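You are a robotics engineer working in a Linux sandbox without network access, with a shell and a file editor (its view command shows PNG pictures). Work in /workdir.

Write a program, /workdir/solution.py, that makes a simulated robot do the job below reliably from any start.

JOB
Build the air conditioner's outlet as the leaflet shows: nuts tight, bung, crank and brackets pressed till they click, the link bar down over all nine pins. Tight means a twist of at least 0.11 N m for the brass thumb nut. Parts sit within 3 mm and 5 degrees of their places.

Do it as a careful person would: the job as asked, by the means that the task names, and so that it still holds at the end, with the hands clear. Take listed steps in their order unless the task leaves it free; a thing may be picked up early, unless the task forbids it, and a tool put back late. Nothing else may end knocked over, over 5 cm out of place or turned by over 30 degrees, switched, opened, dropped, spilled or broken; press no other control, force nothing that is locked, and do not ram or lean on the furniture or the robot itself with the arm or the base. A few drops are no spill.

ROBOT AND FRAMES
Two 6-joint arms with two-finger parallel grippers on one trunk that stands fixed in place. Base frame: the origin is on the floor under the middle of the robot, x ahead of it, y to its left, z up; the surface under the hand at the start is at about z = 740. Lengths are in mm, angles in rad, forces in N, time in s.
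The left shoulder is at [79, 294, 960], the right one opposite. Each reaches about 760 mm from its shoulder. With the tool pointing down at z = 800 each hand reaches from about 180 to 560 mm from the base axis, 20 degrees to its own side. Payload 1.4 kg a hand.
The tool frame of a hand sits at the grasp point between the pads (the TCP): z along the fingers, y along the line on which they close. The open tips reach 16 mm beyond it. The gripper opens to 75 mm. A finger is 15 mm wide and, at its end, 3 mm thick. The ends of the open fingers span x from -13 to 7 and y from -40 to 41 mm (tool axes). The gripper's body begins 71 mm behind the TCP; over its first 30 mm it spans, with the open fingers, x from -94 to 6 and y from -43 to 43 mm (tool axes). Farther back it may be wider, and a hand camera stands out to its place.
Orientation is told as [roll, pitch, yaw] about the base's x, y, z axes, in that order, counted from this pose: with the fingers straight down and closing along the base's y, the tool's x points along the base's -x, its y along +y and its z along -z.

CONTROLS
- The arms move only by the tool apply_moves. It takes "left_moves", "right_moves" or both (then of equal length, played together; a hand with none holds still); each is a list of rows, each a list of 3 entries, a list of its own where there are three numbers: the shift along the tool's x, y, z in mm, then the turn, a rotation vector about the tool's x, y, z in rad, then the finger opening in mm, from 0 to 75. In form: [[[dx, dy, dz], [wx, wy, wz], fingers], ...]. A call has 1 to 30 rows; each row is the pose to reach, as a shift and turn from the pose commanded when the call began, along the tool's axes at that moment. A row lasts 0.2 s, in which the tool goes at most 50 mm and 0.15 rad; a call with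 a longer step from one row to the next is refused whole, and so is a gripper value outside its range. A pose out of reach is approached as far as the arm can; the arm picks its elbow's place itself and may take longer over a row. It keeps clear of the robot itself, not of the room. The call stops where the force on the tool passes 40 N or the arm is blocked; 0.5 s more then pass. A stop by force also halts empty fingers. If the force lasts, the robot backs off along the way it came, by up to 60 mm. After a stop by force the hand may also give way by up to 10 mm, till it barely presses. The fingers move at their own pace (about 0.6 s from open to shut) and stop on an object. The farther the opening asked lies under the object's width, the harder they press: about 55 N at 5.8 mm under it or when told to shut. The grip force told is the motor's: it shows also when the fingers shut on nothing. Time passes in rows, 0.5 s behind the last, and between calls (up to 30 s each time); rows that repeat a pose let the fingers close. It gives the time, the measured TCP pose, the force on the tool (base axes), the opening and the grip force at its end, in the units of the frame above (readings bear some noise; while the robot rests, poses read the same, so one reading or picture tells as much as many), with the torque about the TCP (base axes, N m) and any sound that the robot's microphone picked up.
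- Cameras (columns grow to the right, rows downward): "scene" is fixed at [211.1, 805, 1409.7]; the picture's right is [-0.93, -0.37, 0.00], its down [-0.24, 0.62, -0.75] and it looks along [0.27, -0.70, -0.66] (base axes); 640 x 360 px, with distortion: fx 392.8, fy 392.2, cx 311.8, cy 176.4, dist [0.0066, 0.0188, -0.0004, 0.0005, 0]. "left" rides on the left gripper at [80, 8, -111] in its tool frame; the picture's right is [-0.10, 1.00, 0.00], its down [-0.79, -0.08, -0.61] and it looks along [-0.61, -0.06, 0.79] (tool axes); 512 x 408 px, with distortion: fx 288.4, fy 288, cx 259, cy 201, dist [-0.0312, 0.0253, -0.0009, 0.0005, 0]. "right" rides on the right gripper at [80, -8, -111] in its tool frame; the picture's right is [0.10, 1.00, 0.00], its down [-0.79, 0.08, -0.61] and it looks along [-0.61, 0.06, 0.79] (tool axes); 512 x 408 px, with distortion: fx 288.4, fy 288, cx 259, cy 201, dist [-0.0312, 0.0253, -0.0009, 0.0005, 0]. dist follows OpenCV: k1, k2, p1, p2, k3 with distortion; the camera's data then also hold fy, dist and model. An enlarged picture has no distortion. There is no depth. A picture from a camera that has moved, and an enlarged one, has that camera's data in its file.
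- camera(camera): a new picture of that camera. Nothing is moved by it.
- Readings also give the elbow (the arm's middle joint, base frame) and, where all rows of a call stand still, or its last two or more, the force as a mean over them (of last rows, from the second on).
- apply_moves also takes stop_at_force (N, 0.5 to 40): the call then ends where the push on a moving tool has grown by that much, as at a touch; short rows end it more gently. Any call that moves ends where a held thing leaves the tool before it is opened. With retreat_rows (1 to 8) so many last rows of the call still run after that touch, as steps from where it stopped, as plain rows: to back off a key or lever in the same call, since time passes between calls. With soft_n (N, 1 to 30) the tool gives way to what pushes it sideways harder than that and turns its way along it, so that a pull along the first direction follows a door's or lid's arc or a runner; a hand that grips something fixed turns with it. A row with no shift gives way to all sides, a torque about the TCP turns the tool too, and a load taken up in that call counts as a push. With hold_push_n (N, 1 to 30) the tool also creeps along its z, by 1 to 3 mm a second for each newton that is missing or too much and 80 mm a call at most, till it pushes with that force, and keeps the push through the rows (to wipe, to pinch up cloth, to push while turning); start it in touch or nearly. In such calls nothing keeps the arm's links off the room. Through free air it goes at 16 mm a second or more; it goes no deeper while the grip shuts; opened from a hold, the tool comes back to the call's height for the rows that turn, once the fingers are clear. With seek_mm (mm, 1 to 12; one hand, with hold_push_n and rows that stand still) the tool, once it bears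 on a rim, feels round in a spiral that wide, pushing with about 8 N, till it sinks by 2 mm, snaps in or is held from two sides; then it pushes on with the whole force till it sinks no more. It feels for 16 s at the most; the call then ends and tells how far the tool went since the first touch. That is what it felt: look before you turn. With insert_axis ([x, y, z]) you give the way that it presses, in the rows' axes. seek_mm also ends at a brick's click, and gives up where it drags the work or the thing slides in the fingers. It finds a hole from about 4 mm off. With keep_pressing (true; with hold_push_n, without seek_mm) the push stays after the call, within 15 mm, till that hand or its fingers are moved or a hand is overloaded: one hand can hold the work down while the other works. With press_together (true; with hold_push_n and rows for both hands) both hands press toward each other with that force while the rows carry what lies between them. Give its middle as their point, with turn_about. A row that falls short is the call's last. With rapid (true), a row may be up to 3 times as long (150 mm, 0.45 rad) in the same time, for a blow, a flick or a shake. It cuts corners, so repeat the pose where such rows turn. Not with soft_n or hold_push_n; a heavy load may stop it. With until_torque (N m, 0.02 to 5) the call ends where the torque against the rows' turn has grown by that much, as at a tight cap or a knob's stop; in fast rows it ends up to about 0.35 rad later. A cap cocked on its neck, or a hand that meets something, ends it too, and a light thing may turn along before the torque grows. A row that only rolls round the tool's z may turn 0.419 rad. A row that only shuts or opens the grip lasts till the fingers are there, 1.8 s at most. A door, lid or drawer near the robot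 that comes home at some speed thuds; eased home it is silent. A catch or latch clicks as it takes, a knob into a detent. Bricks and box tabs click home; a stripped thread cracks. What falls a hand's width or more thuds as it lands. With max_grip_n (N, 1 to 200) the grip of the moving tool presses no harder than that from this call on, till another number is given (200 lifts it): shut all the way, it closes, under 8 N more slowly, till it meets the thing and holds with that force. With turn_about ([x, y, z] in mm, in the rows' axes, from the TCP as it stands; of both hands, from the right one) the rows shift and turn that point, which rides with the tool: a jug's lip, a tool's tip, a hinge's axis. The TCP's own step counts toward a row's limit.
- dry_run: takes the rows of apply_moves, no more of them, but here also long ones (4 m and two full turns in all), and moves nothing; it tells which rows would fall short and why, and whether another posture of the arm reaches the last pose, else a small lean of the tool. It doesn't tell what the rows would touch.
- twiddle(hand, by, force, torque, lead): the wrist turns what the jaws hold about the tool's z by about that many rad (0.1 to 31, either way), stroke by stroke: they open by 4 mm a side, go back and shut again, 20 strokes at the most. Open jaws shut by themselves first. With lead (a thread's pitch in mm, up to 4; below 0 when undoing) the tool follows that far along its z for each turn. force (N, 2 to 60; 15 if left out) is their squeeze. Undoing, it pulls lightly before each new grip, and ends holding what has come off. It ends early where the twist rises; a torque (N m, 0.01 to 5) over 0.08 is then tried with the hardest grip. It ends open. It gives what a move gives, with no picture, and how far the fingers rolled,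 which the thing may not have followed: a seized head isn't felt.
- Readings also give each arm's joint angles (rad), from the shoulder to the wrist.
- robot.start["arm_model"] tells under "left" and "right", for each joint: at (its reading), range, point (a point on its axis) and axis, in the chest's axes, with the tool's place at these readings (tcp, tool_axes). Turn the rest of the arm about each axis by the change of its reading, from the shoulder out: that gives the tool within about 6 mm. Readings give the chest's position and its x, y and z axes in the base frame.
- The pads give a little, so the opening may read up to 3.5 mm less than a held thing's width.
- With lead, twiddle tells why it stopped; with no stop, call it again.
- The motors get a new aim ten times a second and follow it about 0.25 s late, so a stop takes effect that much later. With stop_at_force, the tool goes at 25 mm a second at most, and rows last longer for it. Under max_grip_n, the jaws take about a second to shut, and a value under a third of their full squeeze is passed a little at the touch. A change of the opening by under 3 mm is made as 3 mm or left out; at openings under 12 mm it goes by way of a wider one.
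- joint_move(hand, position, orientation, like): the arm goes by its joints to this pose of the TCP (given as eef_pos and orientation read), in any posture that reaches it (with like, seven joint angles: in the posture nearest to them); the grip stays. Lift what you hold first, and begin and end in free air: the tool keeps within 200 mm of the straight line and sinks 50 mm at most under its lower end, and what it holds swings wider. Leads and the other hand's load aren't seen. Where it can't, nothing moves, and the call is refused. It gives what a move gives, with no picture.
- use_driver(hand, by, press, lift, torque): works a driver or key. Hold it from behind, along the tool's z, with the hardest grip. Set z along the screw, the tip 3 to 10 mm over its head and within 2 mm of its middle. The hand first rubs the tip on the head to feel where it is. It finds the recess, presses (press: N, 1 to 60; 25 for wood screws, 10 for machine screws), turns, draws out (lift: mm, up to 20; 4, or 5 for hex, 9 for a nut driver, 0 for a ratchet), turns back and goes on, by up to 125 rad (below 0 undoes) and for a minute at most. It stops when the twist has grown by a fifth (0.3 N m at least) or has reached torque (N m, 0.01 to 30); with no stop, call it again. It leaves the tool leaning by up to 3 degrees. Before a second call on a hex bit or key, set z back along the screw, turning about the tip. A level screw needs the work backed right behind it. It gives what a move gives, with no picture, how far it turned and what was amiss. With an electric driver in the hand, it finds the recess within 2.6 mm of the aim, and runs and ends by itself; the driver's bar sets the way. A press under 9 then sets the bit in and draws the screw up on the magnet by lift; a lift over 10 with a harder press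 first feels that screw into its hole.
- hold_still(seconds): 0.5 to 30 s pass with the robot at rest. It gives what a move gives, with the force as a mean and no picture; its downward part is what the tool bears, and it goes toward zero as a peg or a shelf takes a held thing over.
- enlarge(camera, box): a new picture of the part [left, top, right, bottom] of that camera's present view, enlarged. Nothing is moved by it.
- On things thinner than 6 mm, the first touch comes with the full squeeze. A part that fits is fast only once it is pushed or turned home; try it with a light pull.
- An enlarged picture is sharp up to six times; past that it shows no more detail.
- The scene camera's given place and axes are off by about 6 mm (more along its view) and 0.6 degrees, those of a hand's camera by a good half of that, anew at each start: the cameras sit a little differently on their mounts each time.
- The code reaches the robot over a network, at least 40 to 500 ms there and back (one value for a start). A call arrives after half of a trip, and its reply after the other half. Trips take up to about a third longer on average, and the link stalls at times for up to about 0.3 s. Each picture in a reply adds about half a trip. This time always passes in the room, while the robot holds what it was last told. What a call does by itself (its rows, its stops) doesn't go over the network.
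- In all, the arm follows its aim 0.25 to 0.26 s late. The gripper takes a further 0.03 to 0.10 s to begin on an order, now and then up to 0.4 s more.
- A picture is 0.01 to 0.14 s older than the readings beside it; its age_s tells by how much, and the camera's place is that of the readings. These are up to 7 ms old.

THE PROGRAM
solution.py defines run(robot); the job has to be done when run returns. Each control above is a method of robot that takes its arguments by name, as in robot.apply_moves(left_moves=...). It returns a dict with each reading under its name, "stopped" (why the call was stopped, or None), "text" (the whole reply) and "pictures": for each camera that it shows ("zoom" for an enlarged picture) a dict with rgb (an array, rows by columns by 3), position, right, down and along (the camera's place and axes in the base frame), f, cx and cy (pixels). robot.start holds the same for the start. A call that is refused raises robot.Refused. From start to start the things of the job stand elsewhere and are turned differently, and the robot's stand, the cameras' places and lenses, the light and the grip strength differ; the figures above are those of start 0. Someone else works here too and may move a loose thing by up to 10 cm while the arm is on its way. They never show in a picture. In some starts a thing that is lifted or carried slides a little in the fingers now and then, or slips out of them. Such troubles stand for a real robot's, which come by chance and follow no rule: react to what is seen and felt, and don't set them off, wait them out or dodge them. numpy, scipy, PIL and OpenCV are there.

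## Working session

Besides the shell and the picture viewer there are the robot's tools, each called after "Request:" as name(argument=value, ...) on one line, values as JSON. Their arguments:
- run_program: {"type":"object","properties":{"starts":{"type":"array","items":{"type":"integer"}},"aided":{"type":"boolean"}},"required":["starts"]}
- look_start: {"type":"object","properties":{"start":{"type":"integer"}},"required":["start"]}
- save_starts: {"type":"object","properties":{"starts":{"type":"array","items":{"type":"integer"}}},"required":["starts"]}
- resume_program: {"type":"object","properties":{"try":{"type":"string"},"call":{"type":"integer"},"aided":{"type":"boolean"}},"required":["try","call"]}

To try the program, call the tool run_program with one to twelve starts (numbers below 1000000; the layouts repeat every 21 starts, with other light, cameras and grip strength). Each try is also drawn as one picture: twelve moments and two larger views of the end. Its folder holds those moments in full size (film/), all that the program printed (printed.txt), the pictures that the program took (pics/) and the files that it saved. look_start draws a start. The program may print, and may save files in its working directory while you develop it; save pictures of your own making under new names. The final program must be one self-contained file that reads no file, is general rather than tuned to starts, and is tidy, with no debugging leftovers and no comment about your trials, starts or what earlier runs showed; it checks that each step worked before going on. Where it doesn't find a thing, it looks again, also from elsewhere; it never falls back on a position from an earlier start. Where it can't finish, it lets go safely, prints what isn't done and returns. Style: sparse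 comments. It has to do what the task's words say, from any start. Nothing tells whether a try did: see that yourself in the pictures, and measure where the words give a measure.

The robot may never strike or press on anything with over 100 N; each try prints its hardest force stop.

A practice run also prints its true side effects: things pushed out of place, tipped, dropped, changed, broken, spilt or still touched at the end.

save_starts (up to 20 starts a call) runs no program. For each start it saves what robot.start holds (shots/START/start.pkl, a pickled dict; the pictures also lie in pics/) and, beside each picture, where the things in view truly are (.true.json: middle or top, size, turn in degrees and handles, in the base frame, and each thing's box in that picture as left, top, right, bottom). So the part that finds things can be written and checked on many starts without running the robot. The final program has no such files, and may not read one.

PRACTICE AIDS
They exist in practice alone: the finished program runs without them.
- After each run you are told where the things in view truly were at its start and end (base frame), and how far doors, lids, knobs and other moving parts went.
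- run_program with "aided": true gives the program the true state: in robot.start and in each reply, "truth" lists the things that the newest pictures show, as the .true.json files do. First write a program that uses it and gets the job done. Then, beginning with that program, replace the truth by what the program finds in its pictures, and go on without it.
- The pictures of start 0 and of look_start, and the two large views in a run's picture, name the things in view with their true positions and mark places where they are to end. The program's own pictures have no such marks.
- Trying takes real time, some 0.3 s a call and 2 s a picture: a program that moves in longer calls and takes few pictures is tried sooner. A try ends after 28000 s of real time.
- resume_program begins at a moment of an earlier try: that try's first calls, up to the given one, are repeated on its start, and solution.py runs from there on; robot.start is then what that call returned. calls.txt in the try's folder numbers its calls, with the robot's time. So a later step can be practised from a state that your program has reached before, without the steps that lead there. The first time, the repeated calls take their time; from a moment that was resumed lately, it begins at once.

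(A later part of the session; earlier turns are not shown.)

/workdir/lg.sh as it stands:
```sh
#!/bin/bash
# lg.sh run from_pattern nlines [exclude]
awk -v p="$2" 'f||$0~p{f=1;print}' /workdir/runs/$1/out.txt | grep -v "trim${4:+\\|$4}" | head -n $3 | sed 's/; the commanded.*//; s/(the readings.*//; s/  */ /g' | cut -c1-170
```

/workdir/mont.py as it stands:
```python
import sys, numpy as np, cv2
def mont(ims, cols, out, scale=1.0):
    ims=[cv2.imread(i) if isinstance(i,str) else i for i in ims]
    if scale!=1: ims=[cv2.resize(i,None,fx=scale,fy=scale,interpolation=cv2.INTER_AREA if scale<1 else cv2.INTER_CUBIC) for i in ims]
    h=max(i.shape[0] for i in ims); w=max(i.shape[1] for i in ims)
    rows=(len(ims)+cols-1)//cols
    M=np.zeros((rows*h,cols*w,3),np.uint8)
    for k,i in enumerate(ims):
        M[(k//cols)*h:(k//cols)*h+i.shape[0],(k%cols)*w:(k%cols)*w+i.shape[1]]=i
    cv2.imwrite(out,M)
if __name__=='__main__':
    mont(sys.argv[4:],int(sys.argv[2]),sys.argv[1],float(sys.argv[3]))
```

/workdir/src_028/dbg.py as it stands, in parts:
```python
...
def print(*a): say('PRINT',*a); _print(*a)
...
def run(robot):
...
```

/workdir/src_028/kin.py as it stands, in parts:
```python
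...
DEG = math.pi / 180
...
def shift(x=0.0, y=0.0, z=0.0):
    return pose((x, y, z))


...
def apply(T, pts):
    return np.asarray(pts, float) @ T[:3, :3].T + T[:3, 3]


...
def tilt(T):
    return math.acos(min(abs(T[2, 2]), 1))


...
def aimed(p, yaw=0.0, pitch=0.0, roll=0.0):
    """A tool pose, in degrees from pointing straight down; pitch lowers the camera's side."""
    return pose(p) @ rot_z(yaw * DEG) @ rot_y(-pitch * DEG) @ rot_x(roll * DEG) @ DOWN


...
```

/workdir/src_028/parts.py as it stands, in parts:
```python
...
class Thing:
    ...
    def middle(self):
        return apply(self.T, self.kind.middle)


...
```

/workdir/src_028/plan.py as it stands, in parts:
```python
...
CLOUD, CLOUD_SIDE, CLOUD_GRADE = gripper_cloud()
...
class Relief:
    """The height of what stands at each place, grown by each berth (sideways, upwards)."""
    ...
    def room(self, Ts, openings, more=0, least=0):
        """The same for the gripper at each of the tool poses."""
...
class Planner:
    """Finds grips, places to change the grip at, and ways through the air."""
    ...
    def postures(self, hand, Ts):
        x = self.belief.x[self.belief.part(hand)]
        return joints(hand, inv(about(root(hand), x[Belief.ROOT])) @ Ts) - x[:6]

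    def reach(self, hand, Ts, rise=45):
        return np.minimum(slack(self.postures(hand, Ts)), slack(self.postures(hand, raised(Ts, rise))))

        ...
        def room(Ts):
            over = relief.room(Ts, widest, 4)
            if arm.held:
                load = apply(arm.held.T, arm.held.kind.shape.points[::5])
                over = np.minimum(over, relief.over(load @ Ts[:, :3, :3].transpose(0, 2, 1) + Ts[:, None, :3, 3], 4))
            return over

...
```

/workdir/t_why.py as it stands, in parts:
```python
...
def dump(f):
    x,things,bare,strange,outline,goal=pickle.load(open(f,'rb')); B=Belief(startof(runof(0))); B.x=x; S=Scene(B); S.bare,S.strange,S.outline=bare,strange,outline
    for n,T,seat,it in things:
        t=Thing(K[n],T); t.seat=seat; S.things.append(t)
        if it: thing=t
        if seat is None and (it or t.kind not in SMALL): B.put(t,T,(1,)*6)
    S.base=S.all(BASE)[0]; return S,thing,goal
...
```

```bash
cd /workdir; R=runs/028_start65; sed -n '1,53p;76,120p' $R/out.txt | grep "thing" | grep -v "nut\|bung\|crank\|motor\|brack"| sed 's/  */ /g' | cut -c1-100; sed -n 900,923p $R/out.txt | grep -v trim| sed 's/  */ /g' | cut -c1-150;  sed -n 967,992p $R/out.txt | grep -v trim| sed 's/  */ /g' | cut -c1-150; python - <<'E'
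import glob,os,re,subprocess
fs=sorted(glob.glob('/workdir/runs/028_start65/pics/*.png'),key=lambda f:int(os.path.basename(f).split('_')[0]))
L=open('/workdir/runs/028_start65/out.txt').read().split('\n')
vs=[int(m) for l in L[899:923] for m in re.findall(r' v(\d+) ',l)]
print(vs)
subprocess.run(['python','mont.py','v/a.jpg','4','0.75']+[ (f'/workdir/runs/028_start65/v{n:03d}.jpg' if os.path.exists(f'/workdir/runs/028_start65/v{n:03d}.jpg') else fs[n+2]) for n in range(min(vs),min(vs)+12)])
E
```

```text
 100 c51 thing base [689.6 -0.5 739.8] y-89 t0 w0.90
 100 c51 thing louvre [516.2 11.3 760. ] y81 t1 w0.93
 100 c51 thing link bar [444.5 23.6 759. ] y-100 t2 w0.76
 100 c51 thing rack [489.8 15.9 740. ] y81 t0 w0.88
 100 c51 thing vane block [548.4 281.5 740.1] y-0 t0 w0.81
 100 c51 thing parts block [ 546.7 -306.5 740.1] y-0 t0 w0.84
 100 c51 thing leaflet [781.5 40.3 744.3] y-91 t1 w0.90
 100 c51 thing vane [736.5 365.4 740. ] y-31 t1 w1.40
 100 c51 thing vane [586.8 455.4 739.9] y-145 t0 w1.39
 100 c51 thing vane [587.2 259.8 745. ] y-89 t0 w1.38
 100 c51 thing vane [374.6 163.5 739.9] y-0 t0 w1.38
 100 c51 thing vane [601.3 380.9 740.2] y-93 t0 w1.37
 100 c51 thing vane [383.2 421.2 739.9] y166 t1 w1.33
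 100 c51 thing vane [507.4 303. 745.1] y-89 t0 w1.31
 100 c51 thing vane [524. 414.7 739.9] y-177 t0 w1.29
 253 c107 thing base [562.3 -2. 739.6] y-91 t0 w0.90
 253 c107 thing vane block [547.4 282.2 740.1] y-0 t0 w0.81
 253 c107 thing parts block [ 546.7 -305.7 740.1] y-0 t0 w0.84
 253 c107 thing leaflet [781.1 41.4 744.3] y-91 t1 w0.90
 253 c107 thing vane [736.5 365.4 740. ] y-31 t1 w1.40
 253 c107 thing vane [586.8 455.4 739.9] y-145 t0 w1.39
 253 c107 thing vane [587.2 259.8 745. ] y-89 t0 w1.38
 253 c107 thing vane [374.6 163.5 739.9] y-0 t0 w1.38
 253 c107 thing vane [601.3 380.9 740.2] y-93 t0 w1.37
 253 c107 thing vane [383.2 421.2 739.9] y166 t1 w1.33
 253 c107 thing vane [507.4 303. 745.1] y-89 t0 w1.31
 253 c107 thing vane [524. 414.7 739.9] y-177 t0 w1.29
 253 c107 thing louvre [466.3 14.6 761.1] y88 t0 w0.87
 253 c107 thing link bar [394.4 17. 759.2] y-92 t2 w0.84
 253 c107 thing rack [438.3 17. 740. ] y89 t0 w0.94
1828 c844 FIT vane [95. 13. 5.] cpu243
1846 c849 v278 see vane block 0.97/80 s5 [-2.1 0.5 1. 0.2 0.2 -0. ] 
1846 c850 v279 see vane 0.77/141 s0 [ 0.1 0.3 -0.3 -0.1 -0. -0. ] 
1846 c850 examine vane True [333.4 158.2 747.8] y55 t76 w1.00
1855 c852 v280 see vane block 0.97/73 s9 [-3.6 2. 0.3 0.1 0.2 0.3] 
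1855 c853 v281 see vane 0.69/138 s1 [ 0.1 1.2 -0.8 0.5 0.1 0.2] 
1855 c853 carry vane left w46.2 cost20.9 from [352. 162. 763.9] y-162 t25 to [465.5 306.2 778.2] y78 t25 table
1899 c858 v282 see vane 0.61/133 s2 [ 1.9 -0.6 0.1 0.1 0.1 0.3] 
1902 c860 v283 see vane 0.57/135 s4 [ 0.2 -0.6 -0.6 0.1 0.3 0. ] 
1906 c862 v284 see vane 0.25/169 s1 [-0.2 -0.1 -0.2 0. 0.3 0.2] BAD
1917 c867 release w 0.0
1921 c869 PRINT again: the fingers did not close on the vane
1926 c872 v285 see base 0.85/24 s0 [-0.2 -0.3 0. -0. 0. -0. ] 
1926 c872 v285 see vane block 0.82/82 s3 [ 0.9 -0.6 0.2 0. -0.1 0. ] 
1926 c872 forget vane [339.5 151.9 742.1] y48 t75
1926 c872 forget vane [339.5 151.9 742.1] y48 t75
1926 c872 PRINT again: the vane is not where it seemed to be
1991 c904 FIT vane [55. 13. 5.] cpu300
1991 c904 search vane
1996 c906 v300 see base 0.99/59 s2 [ 0.9 -0.9 0.8 -0. -0.2 -0.2] 
2003 c909 v301 see base 1.00/16 s0 [ 0.7 -0.2 0.7 -0. -0.1 -0. ] 
2003 c909 forget vane [326.5 63.4 740.6] y-180 t5
2003 c909 forget vane [326.5 63.4 740.6] y-180 t5
2003 c909 PRINT again: the vane is not where it seemed to be
2003 c909 search vane
2007 c911 v302 see base 0.91/55 s1 [ 1.3 0.3 1.3 -0. -0.2 0.1] 
2012 c913 v303 see base 0.98/53 s0 [ 0.6 -0. 0.6 -0.1 -0.1 0.1] 
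2012 c913 v303 see vane block 0.84/114 s1 [-0.2 0.1 0.5 0.1 -0. -0. ] 
2017 c915 v304 see base 0.92/42 s0 [ 0.3 0.3 0.3 0. -0.1 -0. ] 
2025 c917 v305 see base 0.98/58 s2 [ 1.3 0.4 0.7 0.1 -0.2 -0. ] 
2033 c920 v306 see base 1.00/14 s0 [ 0.1 -0. 0.1 0. -0. -0. ] 
2033 c920 forget vane [319.3 57.8 738.9] y169 t10
2033 c920 forget vane [319.3 57.8 738.9] y169 t10
2033 c920 PRINT again: the vane is not where it seemed to be
2033 c920 search vane
[278, 279, 280, 281, 282, 283, 284, 285, 285]
```

View /workdir/v/a.jpg

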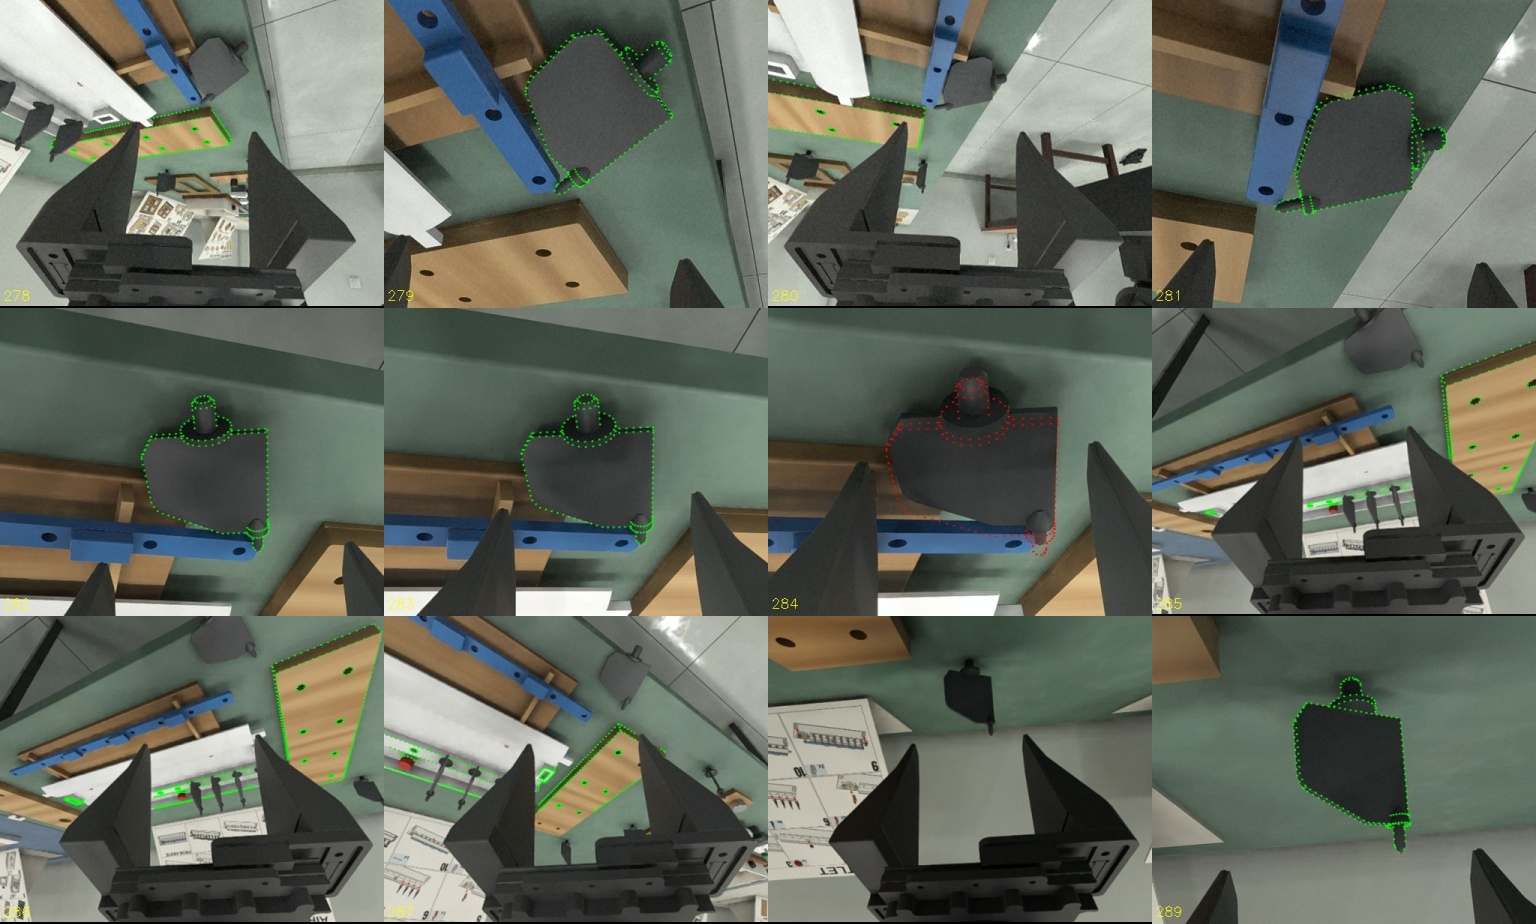

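```bash
cd /workdir; cat off.py | head -40; sed -n '/^class View/,/^def /p' src/see.py
```

```text
from dev import *
from truth import things
import time
def prep(run):
    L=load(run); told={}
    for e in L:
        h=e['hand']; v=e['view']; v.hand=h
        if h not in told: told[h]=inv(read_pose(h,e['read']))@campose(e['pic'])
        v.read=campose(e['pic'])@inv(told[h]); v.q=read_joints(h,e['read']); v.opening=e['read'][h+'_opening']
    return L
def startof(run): return pickle.load(open('/workdir/shots/%s/start.pkl'%run.split('start')[1],'rb'))
def block_view(B,v):
    v.T=B.mount(v.hand); v.blocked=silhouette(gripper_solids(v.opening),v,np.eye(4),3)
def calibrated(run):
    L=prep(run); B=Belief(startof(run))
    for h in SIDE: B.match_fingers(h,[e['view'] for e in L if e['hand']==h and e['name'] in('g75','gz75','gz20')])
    tr=[t for t in L[0]['truth'] if t['name']=='air outlet base'][0]; base=Thing(BASE); B.put(base,pose(tr['centre'][:2]+[740])@rot_z(tr['yaw']*DEG),(1,1,.2,.05,.05,1))
    V=[e['view'] for e in L if e['name'] in('base','survey')]
    for v in V:
        block_view(B,v); B.move_to(v.hand,v.q); f=B.match(v,base)
        if f.amount>10 and f.score>.5: B.accept(v,f)
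    for v in V: v.T=B.camera(v)
    return B,base,V,L
def mosaic(V,z=745,x0=150,x1=850,y0=-560,y1=640,k=1):
    ys,xs=np.meshgrid(np.arange(y1,y0,-1/k),np.arange(x1,x0,-1/k)); P=np.stack([xs,ys,0*xs+z],-1)
    best=np.zeros(xs.shape); im=np.zeros(xs.shape+(3,),np.uint8)
    for v in V:
        uv=v.project(P); r=v.T[:3,3]-P; w=(r[...,2]/np.linalg.norm(r,axis=2))*v.free(uv)*(apply(inv(v.T),P)[...,2]>30)
        m=w>best; im[m]=sample(v.raw,uv)[m]; best=np.maximum(best,w)
    return im[:,:,::-1].copy()
if __name__=='__main__':
    mont([mosaic(calibrated(r)[2]) for r in sys.argv[1:]],1,'v/a.png')
def pic(run,name):
    P=json.load(open(f'/workdir/runs/{run}/pics/{name}.json')); P['rgb']=cv2.imread(f'/workdir/runs/{run}/pics/{name}.png')[:,:,::-1]; return P
def runof(s): return f'008_start{s}' if s<10 else f'016_start{s}'
class View:
    """An undistorted picture; T is where its camera is thought to be."""

    def __init__(self, picture, T):
        img = np.ascontiguousarray(picture['rgb'])
        self.f = vec(picture['f'], picture.get('fy', picture['f']))
        self.c = vec(picture['cx'], picture['cy']) - 0.5
        if picture.get('dist') is not None:
            K = np.array([[self.f[0], 0, self.c[0]], [0, self.f[1], self.c[1]], [0, 0, 1]])
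            mx, my = cv2.initUndistortRectifyMap(K, np.array(picture['dist'], float), None, K,
                                                 img.shape[1::-1], cv2.CV_32FC1)
            img = cv2.remap(img, mx, my, cv2.INTER_CUBIC, borderMode=cv2.BORDER_REPLICATE)
        self.raw = img
        self.img = cv2.GaussianBlur(img.astype(np.float32), (0, 0), 0.8)
        self.h, self.w = img.shape[:2]
        self.T = T
        self.blocked = np.zeros((self.h, self.w), bool)
        self.colours = self.load = self._grain = None

    def grain(self):
        """The edges' directions as doubled angles, nearly regardless of their contrast."""
        if self._grain is None:
            gx, gy = (cv2.Sobel(self.img, cv2.CV_32F, *d, scale=1 / 8) for d in ((1, 0), (0, 1)))
            xx, yy, xy = (gx * gx).mean(2), (gy * gy).mean(2), (gx * gy).mean(2)
            self._grain = np.dstack([xx - yy, 2 * xy]) / (xx + yy + 9)[..., None]
        return self._grain * ~self.blocked[..., None]

    def window(self, middle, half, size):
        """The geometry of a square cut from the picture and scaled to size, and its pixels here."""
        cut, scale = copy.copy(self), size / (2 * half)
        cut.f, cut.c, cut.w, cut.h = self.f * scale, (self.c - middle + half) * scale, size, size
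        return cut, np.stack(np.meshgrid(*[np.arange(size)] * 2), -1) / scale + middle - half

    def pixels(self, local):
        return local[..., :2] / np.maximum(local[..., 2:], 1.0) * self.f + self.c

    def project(self, pts):
        return self.pixels(apply(inv(self.T), pts))

    def on_plane(self, uv, z):
        d = (np.asarray(uv, float) - self.c) / self.f
        d = np.concatenate([d, np.ones(d.shape[:-1] + (1,))], -1) @ self.T[:3, :3].T
        return self.T[:3, 3] + d * ((z - self.T[2, 3]) / np.minimum(d[..., 2:], -0.02))

    def free(self, uv, margin=2):
        ok = ((uv > margin) & (uv < vec(self.w, self.h) - 1 - margin)).all(-1)
        i = np.where(ok[..., None], uv + 0.5, 0).astype(int)
        return ok & ~self.blocked[i[..., 1], i[..., 0]]


def sample(img, uv):
```

```bash
cd /workdir; R=runs/028_start66; grep  "haul\|pull\|shortfall\|thing brack\|thing base" $R/out.txt | sed 's/  */ /g' | cut -c1-170 | head -30;  ./lg.sh 028_start66 ' pull ' 40 misfit
```

```text
 81 c51 thing base [572.4 -40. 739.8] y-94 t0 w0.93
 81 c51 thing bracket [ 466. -451.2 745.9] y128 t90 w1.37
 81 c51 thing bracket [ 767.5 -382.3 745.8] y155 t90 w1.37
 81 c51 shortfall 0
 81 c51 shortfall 24
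 81 c51 shortfall 0
 81 c51 shortfall 0
 81 c51 haul 32 ('right', '[ 579.8 -120. 762.6] y86 t15', np.float64(22.0))
 206 c107 thing base [542.8 -40.7 739.6] y-95 t0 w0.93
 206 c107 thing bracket [ 466. -451.2 745.9] y128 t90 w1.37
 206 c107 thing bracket [ 767.5 -382.3 745.8] y155 t90 w1.37
 206 c107 shortfall 0
 206 c107 shortfall 0
 295 c155 thing base [542.9 -40.9 739.7] y-95 t0 w0.93
 295 c155 thing bracket [ 466. -451.2 745.9] y128 t90 w1.37
 295 c155 thing bracket [ 767.5 -382.3 745.8] y155 t90 w1.37
1899 c1071 shortfall 0
1899 c1071 pull bracket 13 ('right', '[ 773.3 -347.4 759.1] y-105 t58', array([-27.5, -47.6, 0. ]))
1934 c1087 shortfall 0
1934 c1087 pull bracket 12 ('right', '[ 772.5 -360.4 758.5] y75 t52', array([-30.5, -52.8, 0. ]))
1969 c1103 shortfall 0
1969 c1103 pull bracket 11 None
1977 c1106 shortfall 0
1977 c1106 pull bracket 12 None
1984 c1109 shortfall 0
1984 c1109 pull bracket 12 None
1991 c1112 shortfall 0
1991 c1112 pull bracket 12 None
1998 c1115 shortfall 0
1998 c1115 pull bracket 12 None
1899 c1071 pull bracket 13 ('right', '[ 773.3 -347.4 759.1] y-105 t58', array([-27.5, -47.6, 0. ]))
1907 c1072 ! r F [ 1.4 -0.8 -1.4] M [-0.02, 0.01, 0.03] z844.2 w 0.0
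1910 c1073 ! r F [-1. -0.6 0.7] M [0.02, 0.01, -0.06] z793.6 w 0.0
1911 c1074 ! r F [-5.4 0.6 0.7] M [0.01, -0.01, 0.01] z786.2 w 0.0
1911 c1075 v410 see bracket 0.95/107 s1 [0.8 0.3 0.2 0. 0.1 0.5] 
1914 c1076 ! r F [0.5 0. 1. ] M [0.02, 0.03, -0.02] z769.5 w 0.0
1914 c1077 v411 see bracket 0.94/93 s0 [0.2 0.3 0.2 0.1 0. 0.3] 
1916 c1078 ! r F [-4.7 0.4 1.9] M [0.03, 0.02, -0.03] z759.0 w 0.0
1918 c1079 ! r F [-7. 0.3 1.5] M [0.01, 0.0, -0.04] z754.7 w 0.0
1923 c1080 ! r F [ 6.3 0.1 -2.1] M [0.02, 0.02, -0.02] z754.4 w 0.0
1925 c1081 ! r F [ 5.8 -1. -1.9] M [0.02, -0.04, 0.01] z782.2 w 0.0
1925 c1081 forget bracket [ 764.3 -386.7 745.8] y175 t90
1925 c1081 search bracket
1934 c1087 v414 see bracket 0.88/108 s0 [ 1.7 0.7 -0.5 -0.1 -0.2 -0.4] 
1934 c1087 examine bracket True [ 767.3 -408.4 745.8] y150 t90 w1.28
1934 c1087 shortfall 0
1934 c1087 pull bracket 12 ('right', '[ 772.5 -360.4 758.5] y75 t52', array([-30.5, -52.8, 0. ]))
1940 c1088 ! r F [-4.4 0.6 0.7] M [0.0, 0.01, -0.02] z795.6 w 0.0
1945 c1089 ! r F [-9.4 0.1 2.2] M [0.05, 0.04, 0.01] z790.1 w 0.0
1947 c1090 ! r F [ 2.4 -0.7 -1.2] M [-0.01, 0.01, 0.01] z781.6 w 0.0
1947 c1091 v415 see bracket 0.87/67 s2 [-0.2 -1.3 1.5 -0.1 -0.6 -0.1] 
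1950 c1092 ! r F [-5.2 0.8 1.9] M [0.01, 0.03, 0.0] z769.2 w 0.0
1950 c1093 v416 see bracket 0.86/32 s1 [-0.1 0.3 -0.4 -0.1 -0. 0. ] 
1952 c1094 ! r F [-3.3 -0.3 0.2] M [-0.01, 0.0, 0.01] z758.2 w 0.0
1954 c1095 ! r F [-10.7 0.6 3.5] M [0.03, -0.03, -0.01] z753.9 w 0.0
1959 c1096 ! r F [ 5.6 -1.9 -1.8] M [0.0, 0.01, -0.03] z752.5 w 0.0
1962 c1097 ! r F [-4. 1. -0.8] M [0.0, -0.08, -0.03] z780.6 w 0.0
1962 c1097 forget bracket [ 766.8 -409. 746. ] y155 t90
1962 c1097 search bracket
1969 c1103 v419 see bracket 0.87/110 s0 [-0.8 0.3 -0.1 -0. -0.2 0. ] 
1969 c1103 examine bracket True [ 769.1 -418.1 745.9] y178 t90 w1.44
1969 c1103 shortfall 0
1969 c1103 pull bracket 11 None
1969 c1103 PRINT again: no grip reaches the bracket and its place
1977 c1106 v421 see bracket 0.89/109 s0 [-0.8 0.2 0.1 0. -0.2 0. ] 
1977 c1106 examine bracket True [ 769.8 -416.7 745.9] y-169 t90 w1.44
1977 c1106 shortfall 0
1977 c1106 pull bracket 12 None
1977 c1106 PRINT again: no grip reaches the bracket and its place
1984 c1109 v423 see bracket 0.89/109 s0 [-0.8 0.2 0.2 0.1 -0.3 0. ] 
```

```bash
cd /workdir; python - <<'E'
import glob,os,re,subprocess
R='/workdir/runs/028_start66'
fs=sorted(glob.glob(R+'/pics/*.png'),key=lambda f:int(os.path.basename(f).split('_')[0]))
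subprocess.run(['python','mont.py','v/a.jpg','4','0.75']+[ (f'{R}/v{n:03d}.jpg' if os.path.exists(f'{R}/v{n:03d}.jpg') else fs[n+2]) for n in (408,409,410,411,412,413,414,415,416,417,418,419)])
E
cat t_w.py; sed -n 1,40p t_why.py
```

```text
from t_why import *
def one(f):
    S,t,g=dump('runs/'+f+'.pkl'); P=Planner(S); P.grips=GR.get; T=upright(t.kind,t.T); t0=time.time()
    m=P.shifts(t); r=P.pull(t,m)
    tip=r and min(apply(r[1],CLOUD[CLOUD[:,2]>10]),key=lambda p:p[2])
    return f'{f} {t.kind.name} {t.middle().round()} {len(m)} moves {time.time()-t0:.0f}s '+('NONE' if r is None else '%s t%.0f tip %s local %s %s'%(r[0],tilt(r[1]),(tip-t.middle()).round(),apply(inv(t.T),tip).round(),r[2].round()))
if __name__=='__main__':
    from multiprocessing import Pool
    cv2.setNumThreads(1)
    for r in Pool(2).imap(one,'025_start7/nogrip1002 025_start7/nogrip865 025_start7/nogrip943 026_start45/nogrip1097 026_start45/nogrip1149 026_start59/nogrip415 026_start62/nogrip971 027_start3/nogrip110 027_start0/nogrip85 025_start4/nogrip1162 026_start45/nogrip1458 026_start57/nogrip997'.split()): print(r,flush=True)
from t_plan import *
K={k.name:k for k in KINDS}
def dump(f):
    x,things,bare,strange,outline,goal=pickle.load(open(f,'rb')); B=Belief(startof(runof(0))); B.x=x; S=Scene(B); S.bare,S.strange,S.outline=bare,strange,outline
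    for n,T,seat,it in things:
        t=Thing(K[n],T); t.seat=seat; S.things.append(t)
        if it: thing=t
        if seat is None and (it or t.kind not in SMALL): B.put(t,T,(1,)*6)
    S.base=S.all(BASE)[0]; return S,thing,goal
def why(P,t,T):
    rel=P.relief(t); g=P.grips(t.kind); like=likenesses(t.kind); out=[]
    for hand in SIDE:
        if shoulder_distance(hand,T[:3,3])>800: continue
        Ts,cl,w=[],[],[]
        for Sm in like:
            c=g.clear(T@Sm); k=c<np.inf; Ts+=list(T@Sm@g.G[k]); cl+=list(c[k]); w+=list(g.width[k])
        Ts,cl,w=map(np.array,(Ts,cl,w))
        if not len(Ts): out.append('noclear'); continue
        e=P.reach(hand,Ts); r=np.minimum(rel.room(Ts,cl+4.5),rel.room(Ts,w)); a=P.allowed(hand,Ts,cl+14)
        out.append('%s r%.0f n%d reach%d room%d both%d allowed%d bestroom%.1f bestease%.2f'%(hand[0],shoulder_distance(hand,T[:3,3]),len(Ts),(e>.045).sum(),(r>0).sum(),((e>.045)&(r>0)).sum(),((e>.045)&(r>0)&a).sum(),r[e>.045].max(initial=-99),e[r>0].max(initial=-9)))
    return ' | '.join(out)
def pic(P,t,T,name,half=150):
    rel=P.relief(t); h=np.clip((rel.height-TABLE)*4+40,0,255).astype(np.uint8); im=cv2.cvtColor(h,cv2.COLOR_GRAY2BGR); im[~P.spread(rel,P.scene.table())&(h==40)]=(60,0,0)
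    for r in t.kind.shape.solids: cv2.polylines(im,[cv2.convexHull(np.int32((apply(T,np.vstack(r))[:,:2]-rel.low)[:,::-1]))],True,(0,0,255),1)
    for hd in SIDE: cv2.line(im,tuple(np.int32(root(hd)[:2]-rel.low)[::-1].tolist()),tuple(np.int32(T[:2,3]-rel.low)[::-1].tolist()),(0,120,0),1)
    i,j=np.int32(T[:2,3]-rel.low); im=np.pad(im,((200,200),(200,200),(0,0)))[200+i-half:200+i+half,200+j-half:200+j+half][::-1,::-1].copy(); cv2.putText(im,name,(2,12),0,.45,(0,255,255),1); return im
if __name__=='__main__':
    ims=[]
    for s,k,p in ((2,BRACKET,(773,-267)),(3,BRACKET,(764,-384)),(7,CRANK,(605,-376)),(10,NUT,(226,-405)),(11,CRANK,(319,-305)),(14,BRACKET,(642,80)),(17,NUT,(438,-233)),(19,BRACKET,(652,7))):
        S=scene(s); P=Planner(S); P.grips=GR.get; t=min(S.all(k),key=lambda t:np.linalg.norm(t.T[:2,3]-p)); T=upright(k,t.T); print(s,k.name,T[:3,3].round(),T[2,:3].round(1),why(P,t,T)); ims.append(pic(P,t,T,f'{s} {k.name}'))
    for f in ('20/nogrip54','29/nogrip260','26/nogrip891','37/nogrip728'):
        S,t,g=dump(f'runs/024_start{f}.pkl'); P=Planner(S); P.grips=GR.get; T=upright(t.kind,t.T); print(f,t.kind.name,T[:3,3].round(),T[2,:3].round(1),why(P,t,T),'\n    goal',why(P,t,S.base.T@g)); ims.append(pic(P,t,T,f))
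    cv2.imwrite('v/a.jpg',np.vstack([np.hstack(ims[i:i+4]) for i in range(0,12,4)]))
```

View /workdir/v/a.jpg

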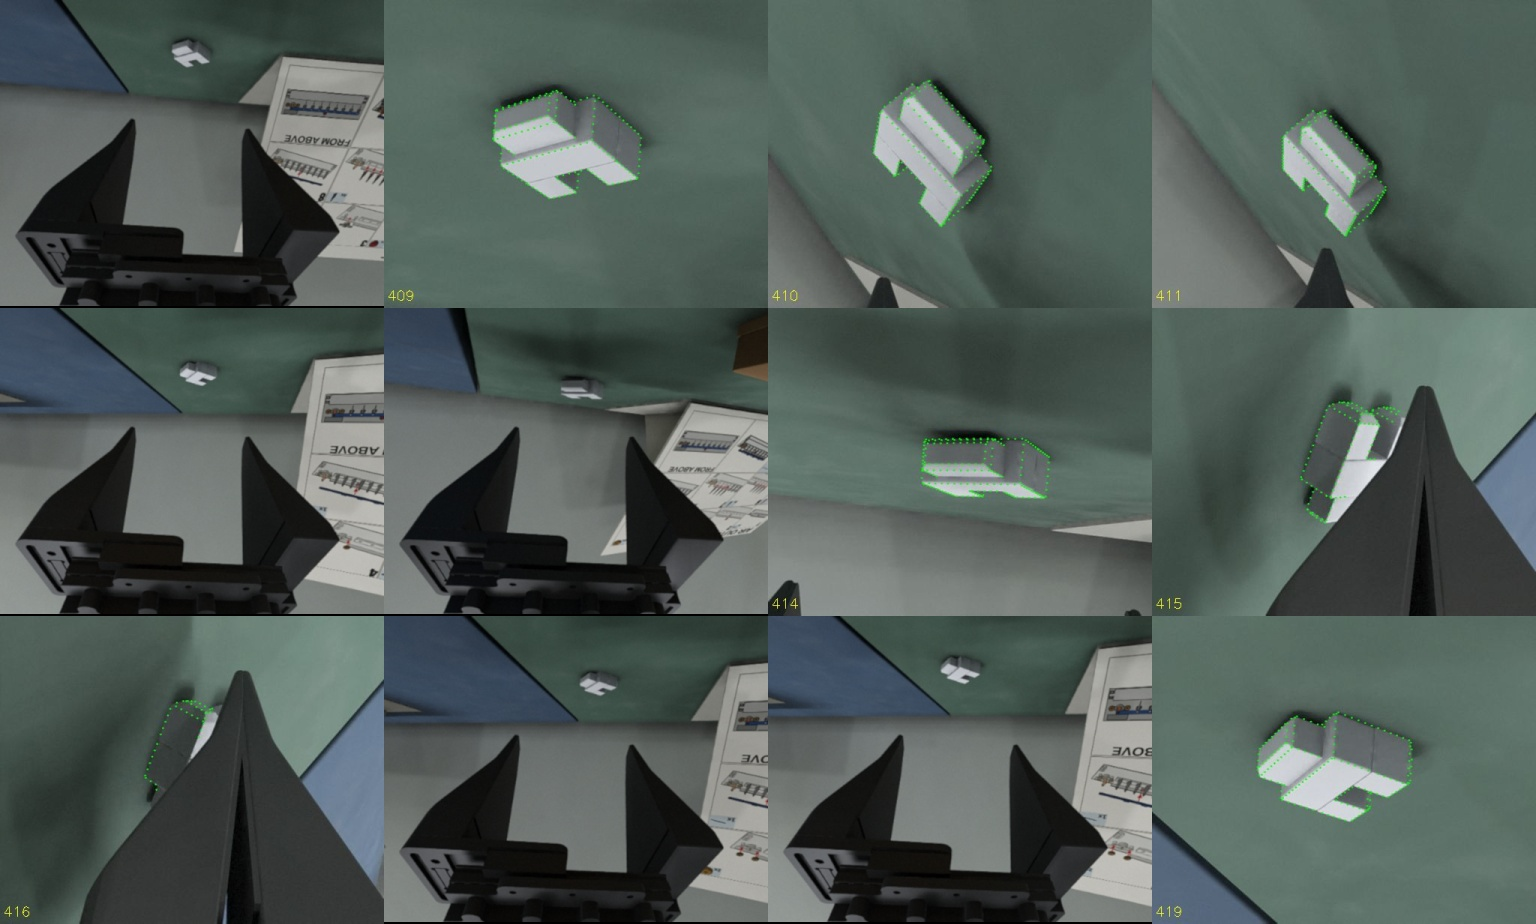

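```bash
cd /workdir; sed -n '/^# ---.*arm\|^SIDE/,$p' src/kin.py | head -95; grep -n "def aimed" -A6 src/kin.py
```

```text
SIDE = {'left': 1.0, 'right': -1.0}


# ---------------------------------------------------------------- poses

def vec(*a):
    return np.array(a, float)


def unit(v):
    return v / max(np.linalg.norm(v), 1e-12)


def wrap(a, period=2 * math.pi):
    return (a + period / 2) % period - period / 2


def pose(p=(0, 0, 0), R=None):
    T = np.eye(4)
    T[:3, 3] = p
    if R is not None:
        T[:3, :3] = R
    return T


def shift(x=0.0, y=0.0, z=0.0):
    return pose((x, y, z))


def rot_x(a):
    c, s = math.cos(a), math.sin(a)
    return np.array([[1, 0, 0, 0], [0, c, -s, 0], [0, s, c, 0], [0, 0, 0, 1.0]])


def rot_y(a):
    c, s = math.cos(a), math.sin(a)
    return np.array([[c, 0, s, 0], [0, 1, 0, 0], [-s, 0, c, 0], [0, 0, 0, 1.0]])


def rot_z(a):
    c, s = math.cos(a), math.sin(a)
    return np.array([[c, -s, 0, 0], [s, c, 0, 0], [0, 0, 1, 0], [0, 0, 0, 1.0]])


def inv(T):
    return pose(-T[:3, :3].T @ T[:3, 3], T[:3, :3].T)


def apply(T, pts):
    return np.asarray(pts, float) @ T[:3, :3].T + T[:3, 3]


def exp(x):
    return pose(x[:3], cv2.Rodrigues(np.array(x[3:6], float))[0])


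def log(T):
    return np.concatenate([T[:3, 3], Rotation.from_matrix(T[:3, :3]).as_rotvec()])


def gap(A, B):
    d = log(inv(A) @ B)
    return np.linalg.norm(d[:3]), np.linalg.norm(d[3:])


def between(A, B, step, turn):
    """Poses that lead from A to B in steps of at most that many mm and rad."""
    d = log(inv(A) @ B)
    n = int(max(np.linalg.norm(d[:3]) / step, np.linalg.norm(d[3:]) / turn)) + 1
    return [A @ exp(d * (i + 1) / n) for i in range(n)]


def heading(T):
    return math.atan2(T[1, 0], T[0, 0])


def raised(T, dz):
    return shift(z=dz) @ T


def tilt(T):
    return math.acos(min(abs(T[2, 2]), 1))


DOWN = rot_y(math.pi)


def aimed(p, yaw=0.0, pitch=0.0, roll=0.0):
    """A tool pose, in degrees from pointing straight down; pitch lowers the camera's side."""
    return pose(p) @ rot_z(yaw * DEG) @ rot_y(-pitch * DEG) @ rot_x(roll * DEG) @ DOWN


# ---------------------------------------------------------------- kinematics

Q_LOW = vec(-2.58, -1.536, 0.24, -1.536, -1.536, -2.059)
102:def aimed(p, yaw=0.0, pitch=0.0, roll=0.0):
103-    """A tool pose, in degrees from pointing straight down; pitch lowers the camera's side."""
104-    return pose(p) @ rot_z(yaw * DEG) @ rot_y(-pitch * DEG) @ rot_x(roll * DEG) @ DOWN
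105-
106-
107-# ---------------------------------------------------------------- kinematics
108-
```

```bash
cd /workdir; sed -n '109,177p' src/kin.py; cat > t_env.py <<'E'
from t_why import *
S,t,g=dump('runs/028_start66/'+sorted(f for f in os.listdir('runs/028_start66') if f.startswith('nogrip'))[0]); P=Planner(S); P.grips=GR.get
print(t.T.round(2),t.middle())
flat=Relief([])
hand='right'; 
for op in (0,30,75):
  cl=CLOUD+np.outer(CLOUD_SIDE*op/2,(0,1,0)); tips=cl[(CLOUD[:,2]>10)&(CLOUD_GRADE==0)]
  turns=[(yaw,pitch,roll) for yaw in range(-180,180,10) for pitch in range(-30,70,5) for roll in range(0,85,4)]
  Rs=np.array([aimed((0,0,0),*a) for a in turns]); low=np.array([min(apply(R,tips),key=lambda p:p[2]) for R in Rs]); Rs[:,:3,3]=-low
  for z in (748,):
    ok=flat.room(shift(700,-300,z)@Rs,op)>0
    for ease,rise in ((.045,45),(.02,20),(0,10)):
      best=None
      for r in range(690,790,2):
        Ts=shift(60+r,-300,z)@Rs[ok]; e=P.reach(hand,Ts,rise)
        if e.max()>ease: best=(r,np.array(turns)[ok][e.argmax()],tilt(Ts[e.argmax()])/DEG,P.postures(hand,Ts[e.argmax()][None]).round(2))
      print(op,z,ease,best)
E
python t_env.py
```

```text
Q_LOW = vec(-2.58, -1.536, 0.24, -1.536, -1.536, -2.059)
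Q_HIGH = vec(2.58, 2.059, 3.054, 1.536, 1.536, 2.059)
UPPER, FORE, BEND = 264.0, math.hypot(245, 60), math.atan2(60, 245)
# Stretched farther than this, the arm's friction reads as a large force.
LEAST_BEND = 0.29


def root(hand):
    return vec(60, 300 * SIDE[hand], 960)


def shoulder_distance(hand, p):
    return np.linalg.norm((p - root(hand))[:2])


def nearest_hand(p):
    return 'left' if p[1] > 0 else 'right'


def frames(hand, q):
    a = pose(root(hand)) @ rot_z(q[0])
    b = a @ shift(x=20) @ rot_y(q[1])
    c = b @ shift(z=UPPER) @ rot_y(q[2])
    d = c @ shift(-60, 0, 245) @ rot_y(q[3])
    e = d @ shift(z=74) @ rot_x(q[4])
    f = e @ rot_z(q[5])
    return a, b, c, d, e, f, f @ shift(44, 0, 166.3)


def forward(hand, q):
    return frames(hand, q)[-1]


def joints(hand, T):
    """Joint angles that give the tool pose or poses T; where it is too far, the nearly stretched arm."""
    w = T[..., :3, 3] - 166.3 * T[..., :3, 2] - 44 * T[..., :3, 0] - root(hand)
    q1 = np.arctan2(w[..., 1], w[..., 0])
    c, s = np.cos(q1)[..., None], np.sin(q1)[..., None]
    ahead, aside, up = c * T[..., 0, :3] + s * T[..., 1, :3], c * T[..., 1, :3] - s * T[..., 0, :3], T[..., 2, :3]
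    pitch = np.arctan2(ahead[..., 2], up[..., 2]) % (2 * math.pi)
    r = np.hypot(w[..., 0], w[..., 1]) - 20 - 74 * np.sin(pitch)
    z = w[..., 2] - 74 * np.cos(pitch)
    e = np.arccos(np.clip((r * r + z * z - UPPER ** 2 - FORE ** 2) / (2 * UPPER * FORE), -1, math.cos(LEAST_BEND)))
    q2 = np.arctan2(r, z) - np.arctan2(FORE * np.sin(e), UPPER + FORE * np.cos(e))
    return np.stack([q1, q2, e + BEND, pitch - q2 - e - BEND, -np.arcsin(np.clip(aside[..., 2], -1, 1)),
                     np.arctan2(aside[..., 0], aside[..., 1])], -1)


def slack(q):
    """How far (rad) a posture is from the nearest joint limit or the stretched arm."""
    room = np.minimum(q - Q_LOW, Q_HIGH - q)
    room[..., 2] = np.minimum(1.8 * (math.cos(LEAST_BEND) - np.cos(q[..., 2] - BEND)), Q_HIGH[2] - q[..., 2])
    return room.min(-1)


def read_joints(hand, reply):
    a = reply[hand + '_joint angles']
    s = -SIDE[hand]
    return vec(s * a[0], a[1], a[3], a[4], s * (a[5] - math.pi / 2), s * a[6])


def read_pose(hand, reply):
    R = Rotation.from_euler('xyz', reply[hand + '_orientation']).as_matrix()
    return pose(reply[hand + '_eef_pos'], R) @ DOWN


def camera_pose(picture):
    axes = np.array([picture['right'], picture['down'], picture['along']]).T
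    return pose(picture['position'], Rotation.from_matrix(axes).as_matrix())
[[  -0.      0.62    0.78  763.74]
 [   0.     -0.78    0.62 -386.86]
 [   1.      0.      0.    745.77]
 [   0.      0.      0.      1.  ]] [ 777.41 -375.94  745.81]
0 748 0.045 (738, array([-110,    0,   56]), 3208.56365273261, array([[0.  , 1.52, 0.64, 0.04, 0.27, 1.74]]))
0 748 0.02 (740, array([-110,    0,   56]), 3208.56365273261, array([[0.  , 1.54, 0.6 , 0.06, 0.27, 1.74]]))
0 748 0 (788, array([-130,    0,   56]), 3208.56365273261, array([[0.08, 1.54, 0.53, 0.26, 0.6 , 2.05]]))
30 748 0.045 (752, array([-100,    0,   68]), 3896.1130068895977, array([[-0.03,  1.6 ,  0.62, -0.25,  0.12,  1.59]]))
30 748 0.02 (754, array([-100,    0,   68]), 3896.1130068895977, array([[-0.03,  1.62,  0.57, -0.23,  0.12,  1.59]]))
30 748 0 (788, array([-140,   10,   64]), 3691.2111004611697, array([[0.13, 1.53, 0.53, 0.32, 0.91, 2.05]]))
75 748 0.045 (754, array([-110,    0,   72]), 4125.296124941927, array([[ 0.01,  1.58,  0.61, -0.29,  0.33,  1.66]]))
75 748 0.02 (756, array([-110,    0,   72]), 4125.296124941927, array([[ 0.01,  1.61,  0.57, -0.27,  0.33,  1.66]]))
75 748 0 (788, array([-150,   25,   72]), 4224.7584581782, array([[0.18, 1.5 , 0.53, 0.51, 1.2 , 2.03]]))
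```

```bash
cd /workdir; R=runs/028_start74; grep -n "measure vane\|measure crank" $R/out.txt | sed 's/  */ /g' | cut -c1-140 | tail -20; ./lg.sh 028_start74 'FIT link' 70 'see base\|held link'
```

```text
558:1156 c560 measure crank [158.5 12.9 26.5] [ 0.2 -0.1 -0.7] ray [-0.1 -4.1 9.1] base [473.6 48.9] -92.2
595:1215 c590 measure vane [-65.3 13.4 5.6] [ 0.2 0.1 -0.2] ray [-6.4 -0.1 7.7] base [472.2 51.1] -92.0
633:1262 c617 measure vane [-105.4 12.8 5.3] [ 0.1 0.1 -0. ] ray [-0. -5.3 8.5] base [472.5 51.3] -91.8
669:1306 c644 measure vane [-145.1 12.7 5.3] [0.3 0.2 0.1] ray [-0. -6. 8.] base [471.5 51.3] -92.0
706:1357 c672 measure vane [-184.8 12.7 5.4] [ 0. 0.2 -0.1] ray [-0. -5.4 8.4] base [472. 51.3] -91.8
744:1406 c702 measure vane [94.7 12.9 5.3] [ 0.3 -0.1 -0.2] ray [-0. -6. 8.] base [470.5 47.8] -91.9
785:1461 c732 measure vane [55.3 12.9 5.4] [ 0.3 -0.1 -0.2] ray [-0. -5.5 8.3] base [471.3 48.1] -91.9
822:1511 c760 measure vane [15. 13.1 5.8] [ 0. -0. 0.2] ray [ 2.9 -0.4 9.5] base [472.9 49.3] -91.9
860:1558 c787 measure vane [-25.1 12.8 5.4] [ 0.2 -0. 1.3] ray [ 0. -4.5 8.9] base [472.9 49.8] -91.9
867:1558 c789 measure vane [-65.1 13.2 5.3] [-0.2 -0.1 -0.2] ray [ 1.9 -4.5 8.7] base [472.9 49.6] -91.9
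873:1558 c791 measure vane [-105.7 12.7 5.1] [ 0.1 -0. 0. ] ray [ 3.5 -4.2 8.3] base [473.1 49.5] -91.9
880:1570 c795 measure vane [-145.3 12.7 5.4] [0.2 0.3 0.3] ray [ 0.2 -4.3 9. ] base [473.5 50.9] -91.8
886:1570 c797 measure vane [-184.9 12.9 4.8] [-0.1 -0.1 -0.2] ray [ 1.9 -4.2 8.8] base [473.6 51.1] -91.8
893:1578 c801 measure vane [94.6 12.6 5.6] [ 0.5 -0. 0. ] ray [ 0.1 -5.6 8.3] base [471.9 48.5] -92.0
899:1578 c803 measure vane [55.2 12.8 5.1] [ 0. -0.1 -0.2] ray [ 1.8 -5.5 8.1] base [471.7 48.3] -91.9
905:1578 c805 measure vane [14.6 12.9 5.3] [-0.1 -0.2 0.2] ray [ 3.5 -5.3 7.8] base [471.5 48.2] -91.9
912:1590 c809 measure vane [-25.2 12.7 5.5] [0.2 0.1 1.5] ray [ 0.2 -4.4 9. ] base [471.9 48.1] -92.0
1590 c809 FIT link bar [-13.5 30. 60.8] cpu210
1598 c812 v314 see link bar 0.88/122 s1 [-1.1 -1.1 -0.5 -0.2 -0.3 -0.1] 
1598 c812 carry link bar left w14.0 cost3.2 from [264.4 -14.2 772.9] y91 t0 to [503.2 91.9 814.9] y-92 t0 base
1602 c814 v315 see link bar 0.96/186 s1 [-0.5 -0.6 0.2 -0.1 0.1 -0.2] 
1604 c816 v316 see link bar 0.97/130 s1 [-0.2 -0.2 -0.2 0. 0.1 0. ] 
1608 c818 v317 see link bar 0.98/129 s1 [-0.4 -0.1 -0.1 -0. 0.1 -0. ] 
1613 c822 picked inhand [-0.4 -0. 0.1 0.4 -0.1 -0. ]
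1613 c822 place w 13.2 57.9
1623 c827 at [-2.2 -1.5 37.5] [ 0.1 0.3 -0.6] F [ 0.4 -0.2 0.9]
1627 c829 at [ 0.1 0.1 14. ] [ 0. -0. -0.1] F [-0.2 -0.6 0.8]
1627 c829 misfit [ 0.5 14.2]
1631 c831 at [ 5.6 -1.5 9.5] [-0.3 -1.5 -0.7] F [ 1.8 -0.9 10. ]
1631 c831 misfit [ 8.8 12.4]
1639 c836 at [-0.1 0.5 14.4] [ 0.3 0.2 -0.1] F [-2.6 1.2 -0.3]
1639 c836 misfit [ 0.7 15.2]
1648 c839 at [ 6.4 -2.4 9.7] [-0.4 -1.8 -0.9] F [ 3. -0.5 8.1]
1648 c839 misfit [10.9 12.4]
1656 c844 at [-0.1 0. 15. ] [ 0.1 -0. 0.1] F [0.5 0.2 0.4]
1656 c844 misfit [ 0.6 15.4]
1665 c847 at [ 6.3 -1.8 10. ] [-0.2 -1.5 -0.2] F [-2.4 1.1 9. ]
1665 c847 misfit [ 8.4 12.3]
1672 c852 at [-0.1 0.1 15.6] [ 0.2 -0.1 0. ] F [-1.5 0.2 0.6]
1672 c852 misfit [ 0.2 16.3]
1682 c855 at [ 6.7 -1.8 10. ] [-0.5 -1.7 -0.6] F [4.1 0. 7.3]
1682 c855 misfit [10.2 12.8]
1690 c860 at [ 0.3 0.5 15.3] [0.1 0. 0.1] F [-4.1 1.9 -0.4]
1690 c860 misfit [ 0.7 15.6]
1699 c863 at [ 6.3 -1.7 10.4] [-0.3 -1.7 -0.2] F [-0.2 0.8 7.8]
1699 c863 misfit [ 8.3 12.8]
1707 c868 at [ 0. 0.4 14.1] [ 0.3 -0. 0.2] F [ 3.7 -1.3 -0.2]
1707 c868 misfit [ 1. 15.1]
1716 c871 at [ 6.4 -1.2 10. ] [-0.4 -1.5 -0.4] F [0.5 1.1 7.5]
1716 c871 misfit [ 9.1 12.5]
1724 c876 at [ 0.1 1.1 15.8] [-0. -0.4 0.1] F [-3.5 2.2 0.1]
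1724 c876 misfit [ 1.3 15.9]
1733 c879 at [ 8.8 -1.2 9.9] [-0.3 -2.1 -0.2] F [ 2.5 -0.2 6.6]
1733 c879 misfit [11.4 12.5]
1740 c884 at [-0.2 0.8 13.5] [0.1 0.2 0. ] F [ 4.2 -1.9 0.1]
1740 c884 misfit [ 0.9 14. ]
1750 c887 at [ 8.7 -2.5 9.5] [-0.3 -2.1 -0.2] F [ 4.1 -1.4 6.1]
1750 c887 misfit [12.1 12.5]
1758 c892 at [-0.7 0.4 16. ] [-0. 0. -0.1] F [ 0.7 -0.5 -0.2]
1758 c892 misfit [ 1.4 16.1]
1767 c895 at [ 7.3 -2.4 10.2] [-0.5 -1.9 -0.4] F [ 4.1 -1.6 8.1]
1767 c895 misfit [10.6 13.6]
1772 c898 put_back
1772 c898 refuges [('[264.1 17.2 758.4] y91 t0', 0, np.float64(3.0))]
1772 c898 place w 13.2 58.0
1782 c902 at [-0.6 -1.1 26.4] [-0.4 0.1 0.4] F [-0.5 0.1 0.5]
1785 c904 at [ 0.2 -0.8 8.9] [-0.5 -0.1 0.1] F [-0.1 -0.1 1.5]
1788 c905 placed F [-0.9 1. 0.8]
1788 c905 release w 13.2
1792 c907 PRINT again: the link bar does not go in
1796 c910 v350 see link bar 0.85/124 s0 [ 0.5 -0.5 -0.7 -0.2 -0.8 -0. ] 
1796 c910 carry link bar left w14.0 cost3.4 from [265.1 -16.1 773. ] y91 t9 to [503. 94.3 814.7] y-92 t10 base
1801 c912 v351 see link bar 1.00/135 s4 [-0.1 2.2 0.3 0.5 0.3 0.2] 
1804 c914 v352 see link bar 0.98/122 s10 [-1.3 -0.3 0. -0. 0.3 -0.2] 
1807 c916 v353 see link bar 0.97/119 s1 [-0.3 -0.2 0. -0. 0.1 -0. ] 
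1814 c921 picked inhand [-0.1 0. -0.3 0.6 0.7 0.4]
1814 c921 place w 13.2 57.9
1824 c926 at [-1.1 -0.6 38.1] [ 0.2 -0.2 -0.2] F [-0.5 0.7 0.8]
1828 c928 at [ 0.2 -0. 14.3] [ 0.5 -0.2 -0.3] F [ 0.3 -0.3 1. ]
1828 c928 misfit [ 1. 15.9]
1832 c930 at [ 8.5 -3.2 9.7] [-0.7 -2.2 -0.2] F [ 2. -0.2 7.1]
1832 c930 misfit [10.7 14.3]
1840 c935 at [-0.1 0.6 15.6] [ 0.4 -0.2 0.1] F [-0.2 1.5 0.7]
1840 c935 misfit [ 0.7 17. ]
1849 c938 at [ 8.9 -3.7 9.6] [-0.7 -2.4 -0.3] F [ 4.3 -0.6 6.1]
1849 c938 misfit [12. 13.6]
1856 c943 at [ 0. 0.7 14.8] [ 0.2 -0.2 0. ] F [-0.5 0. 0.4]
```

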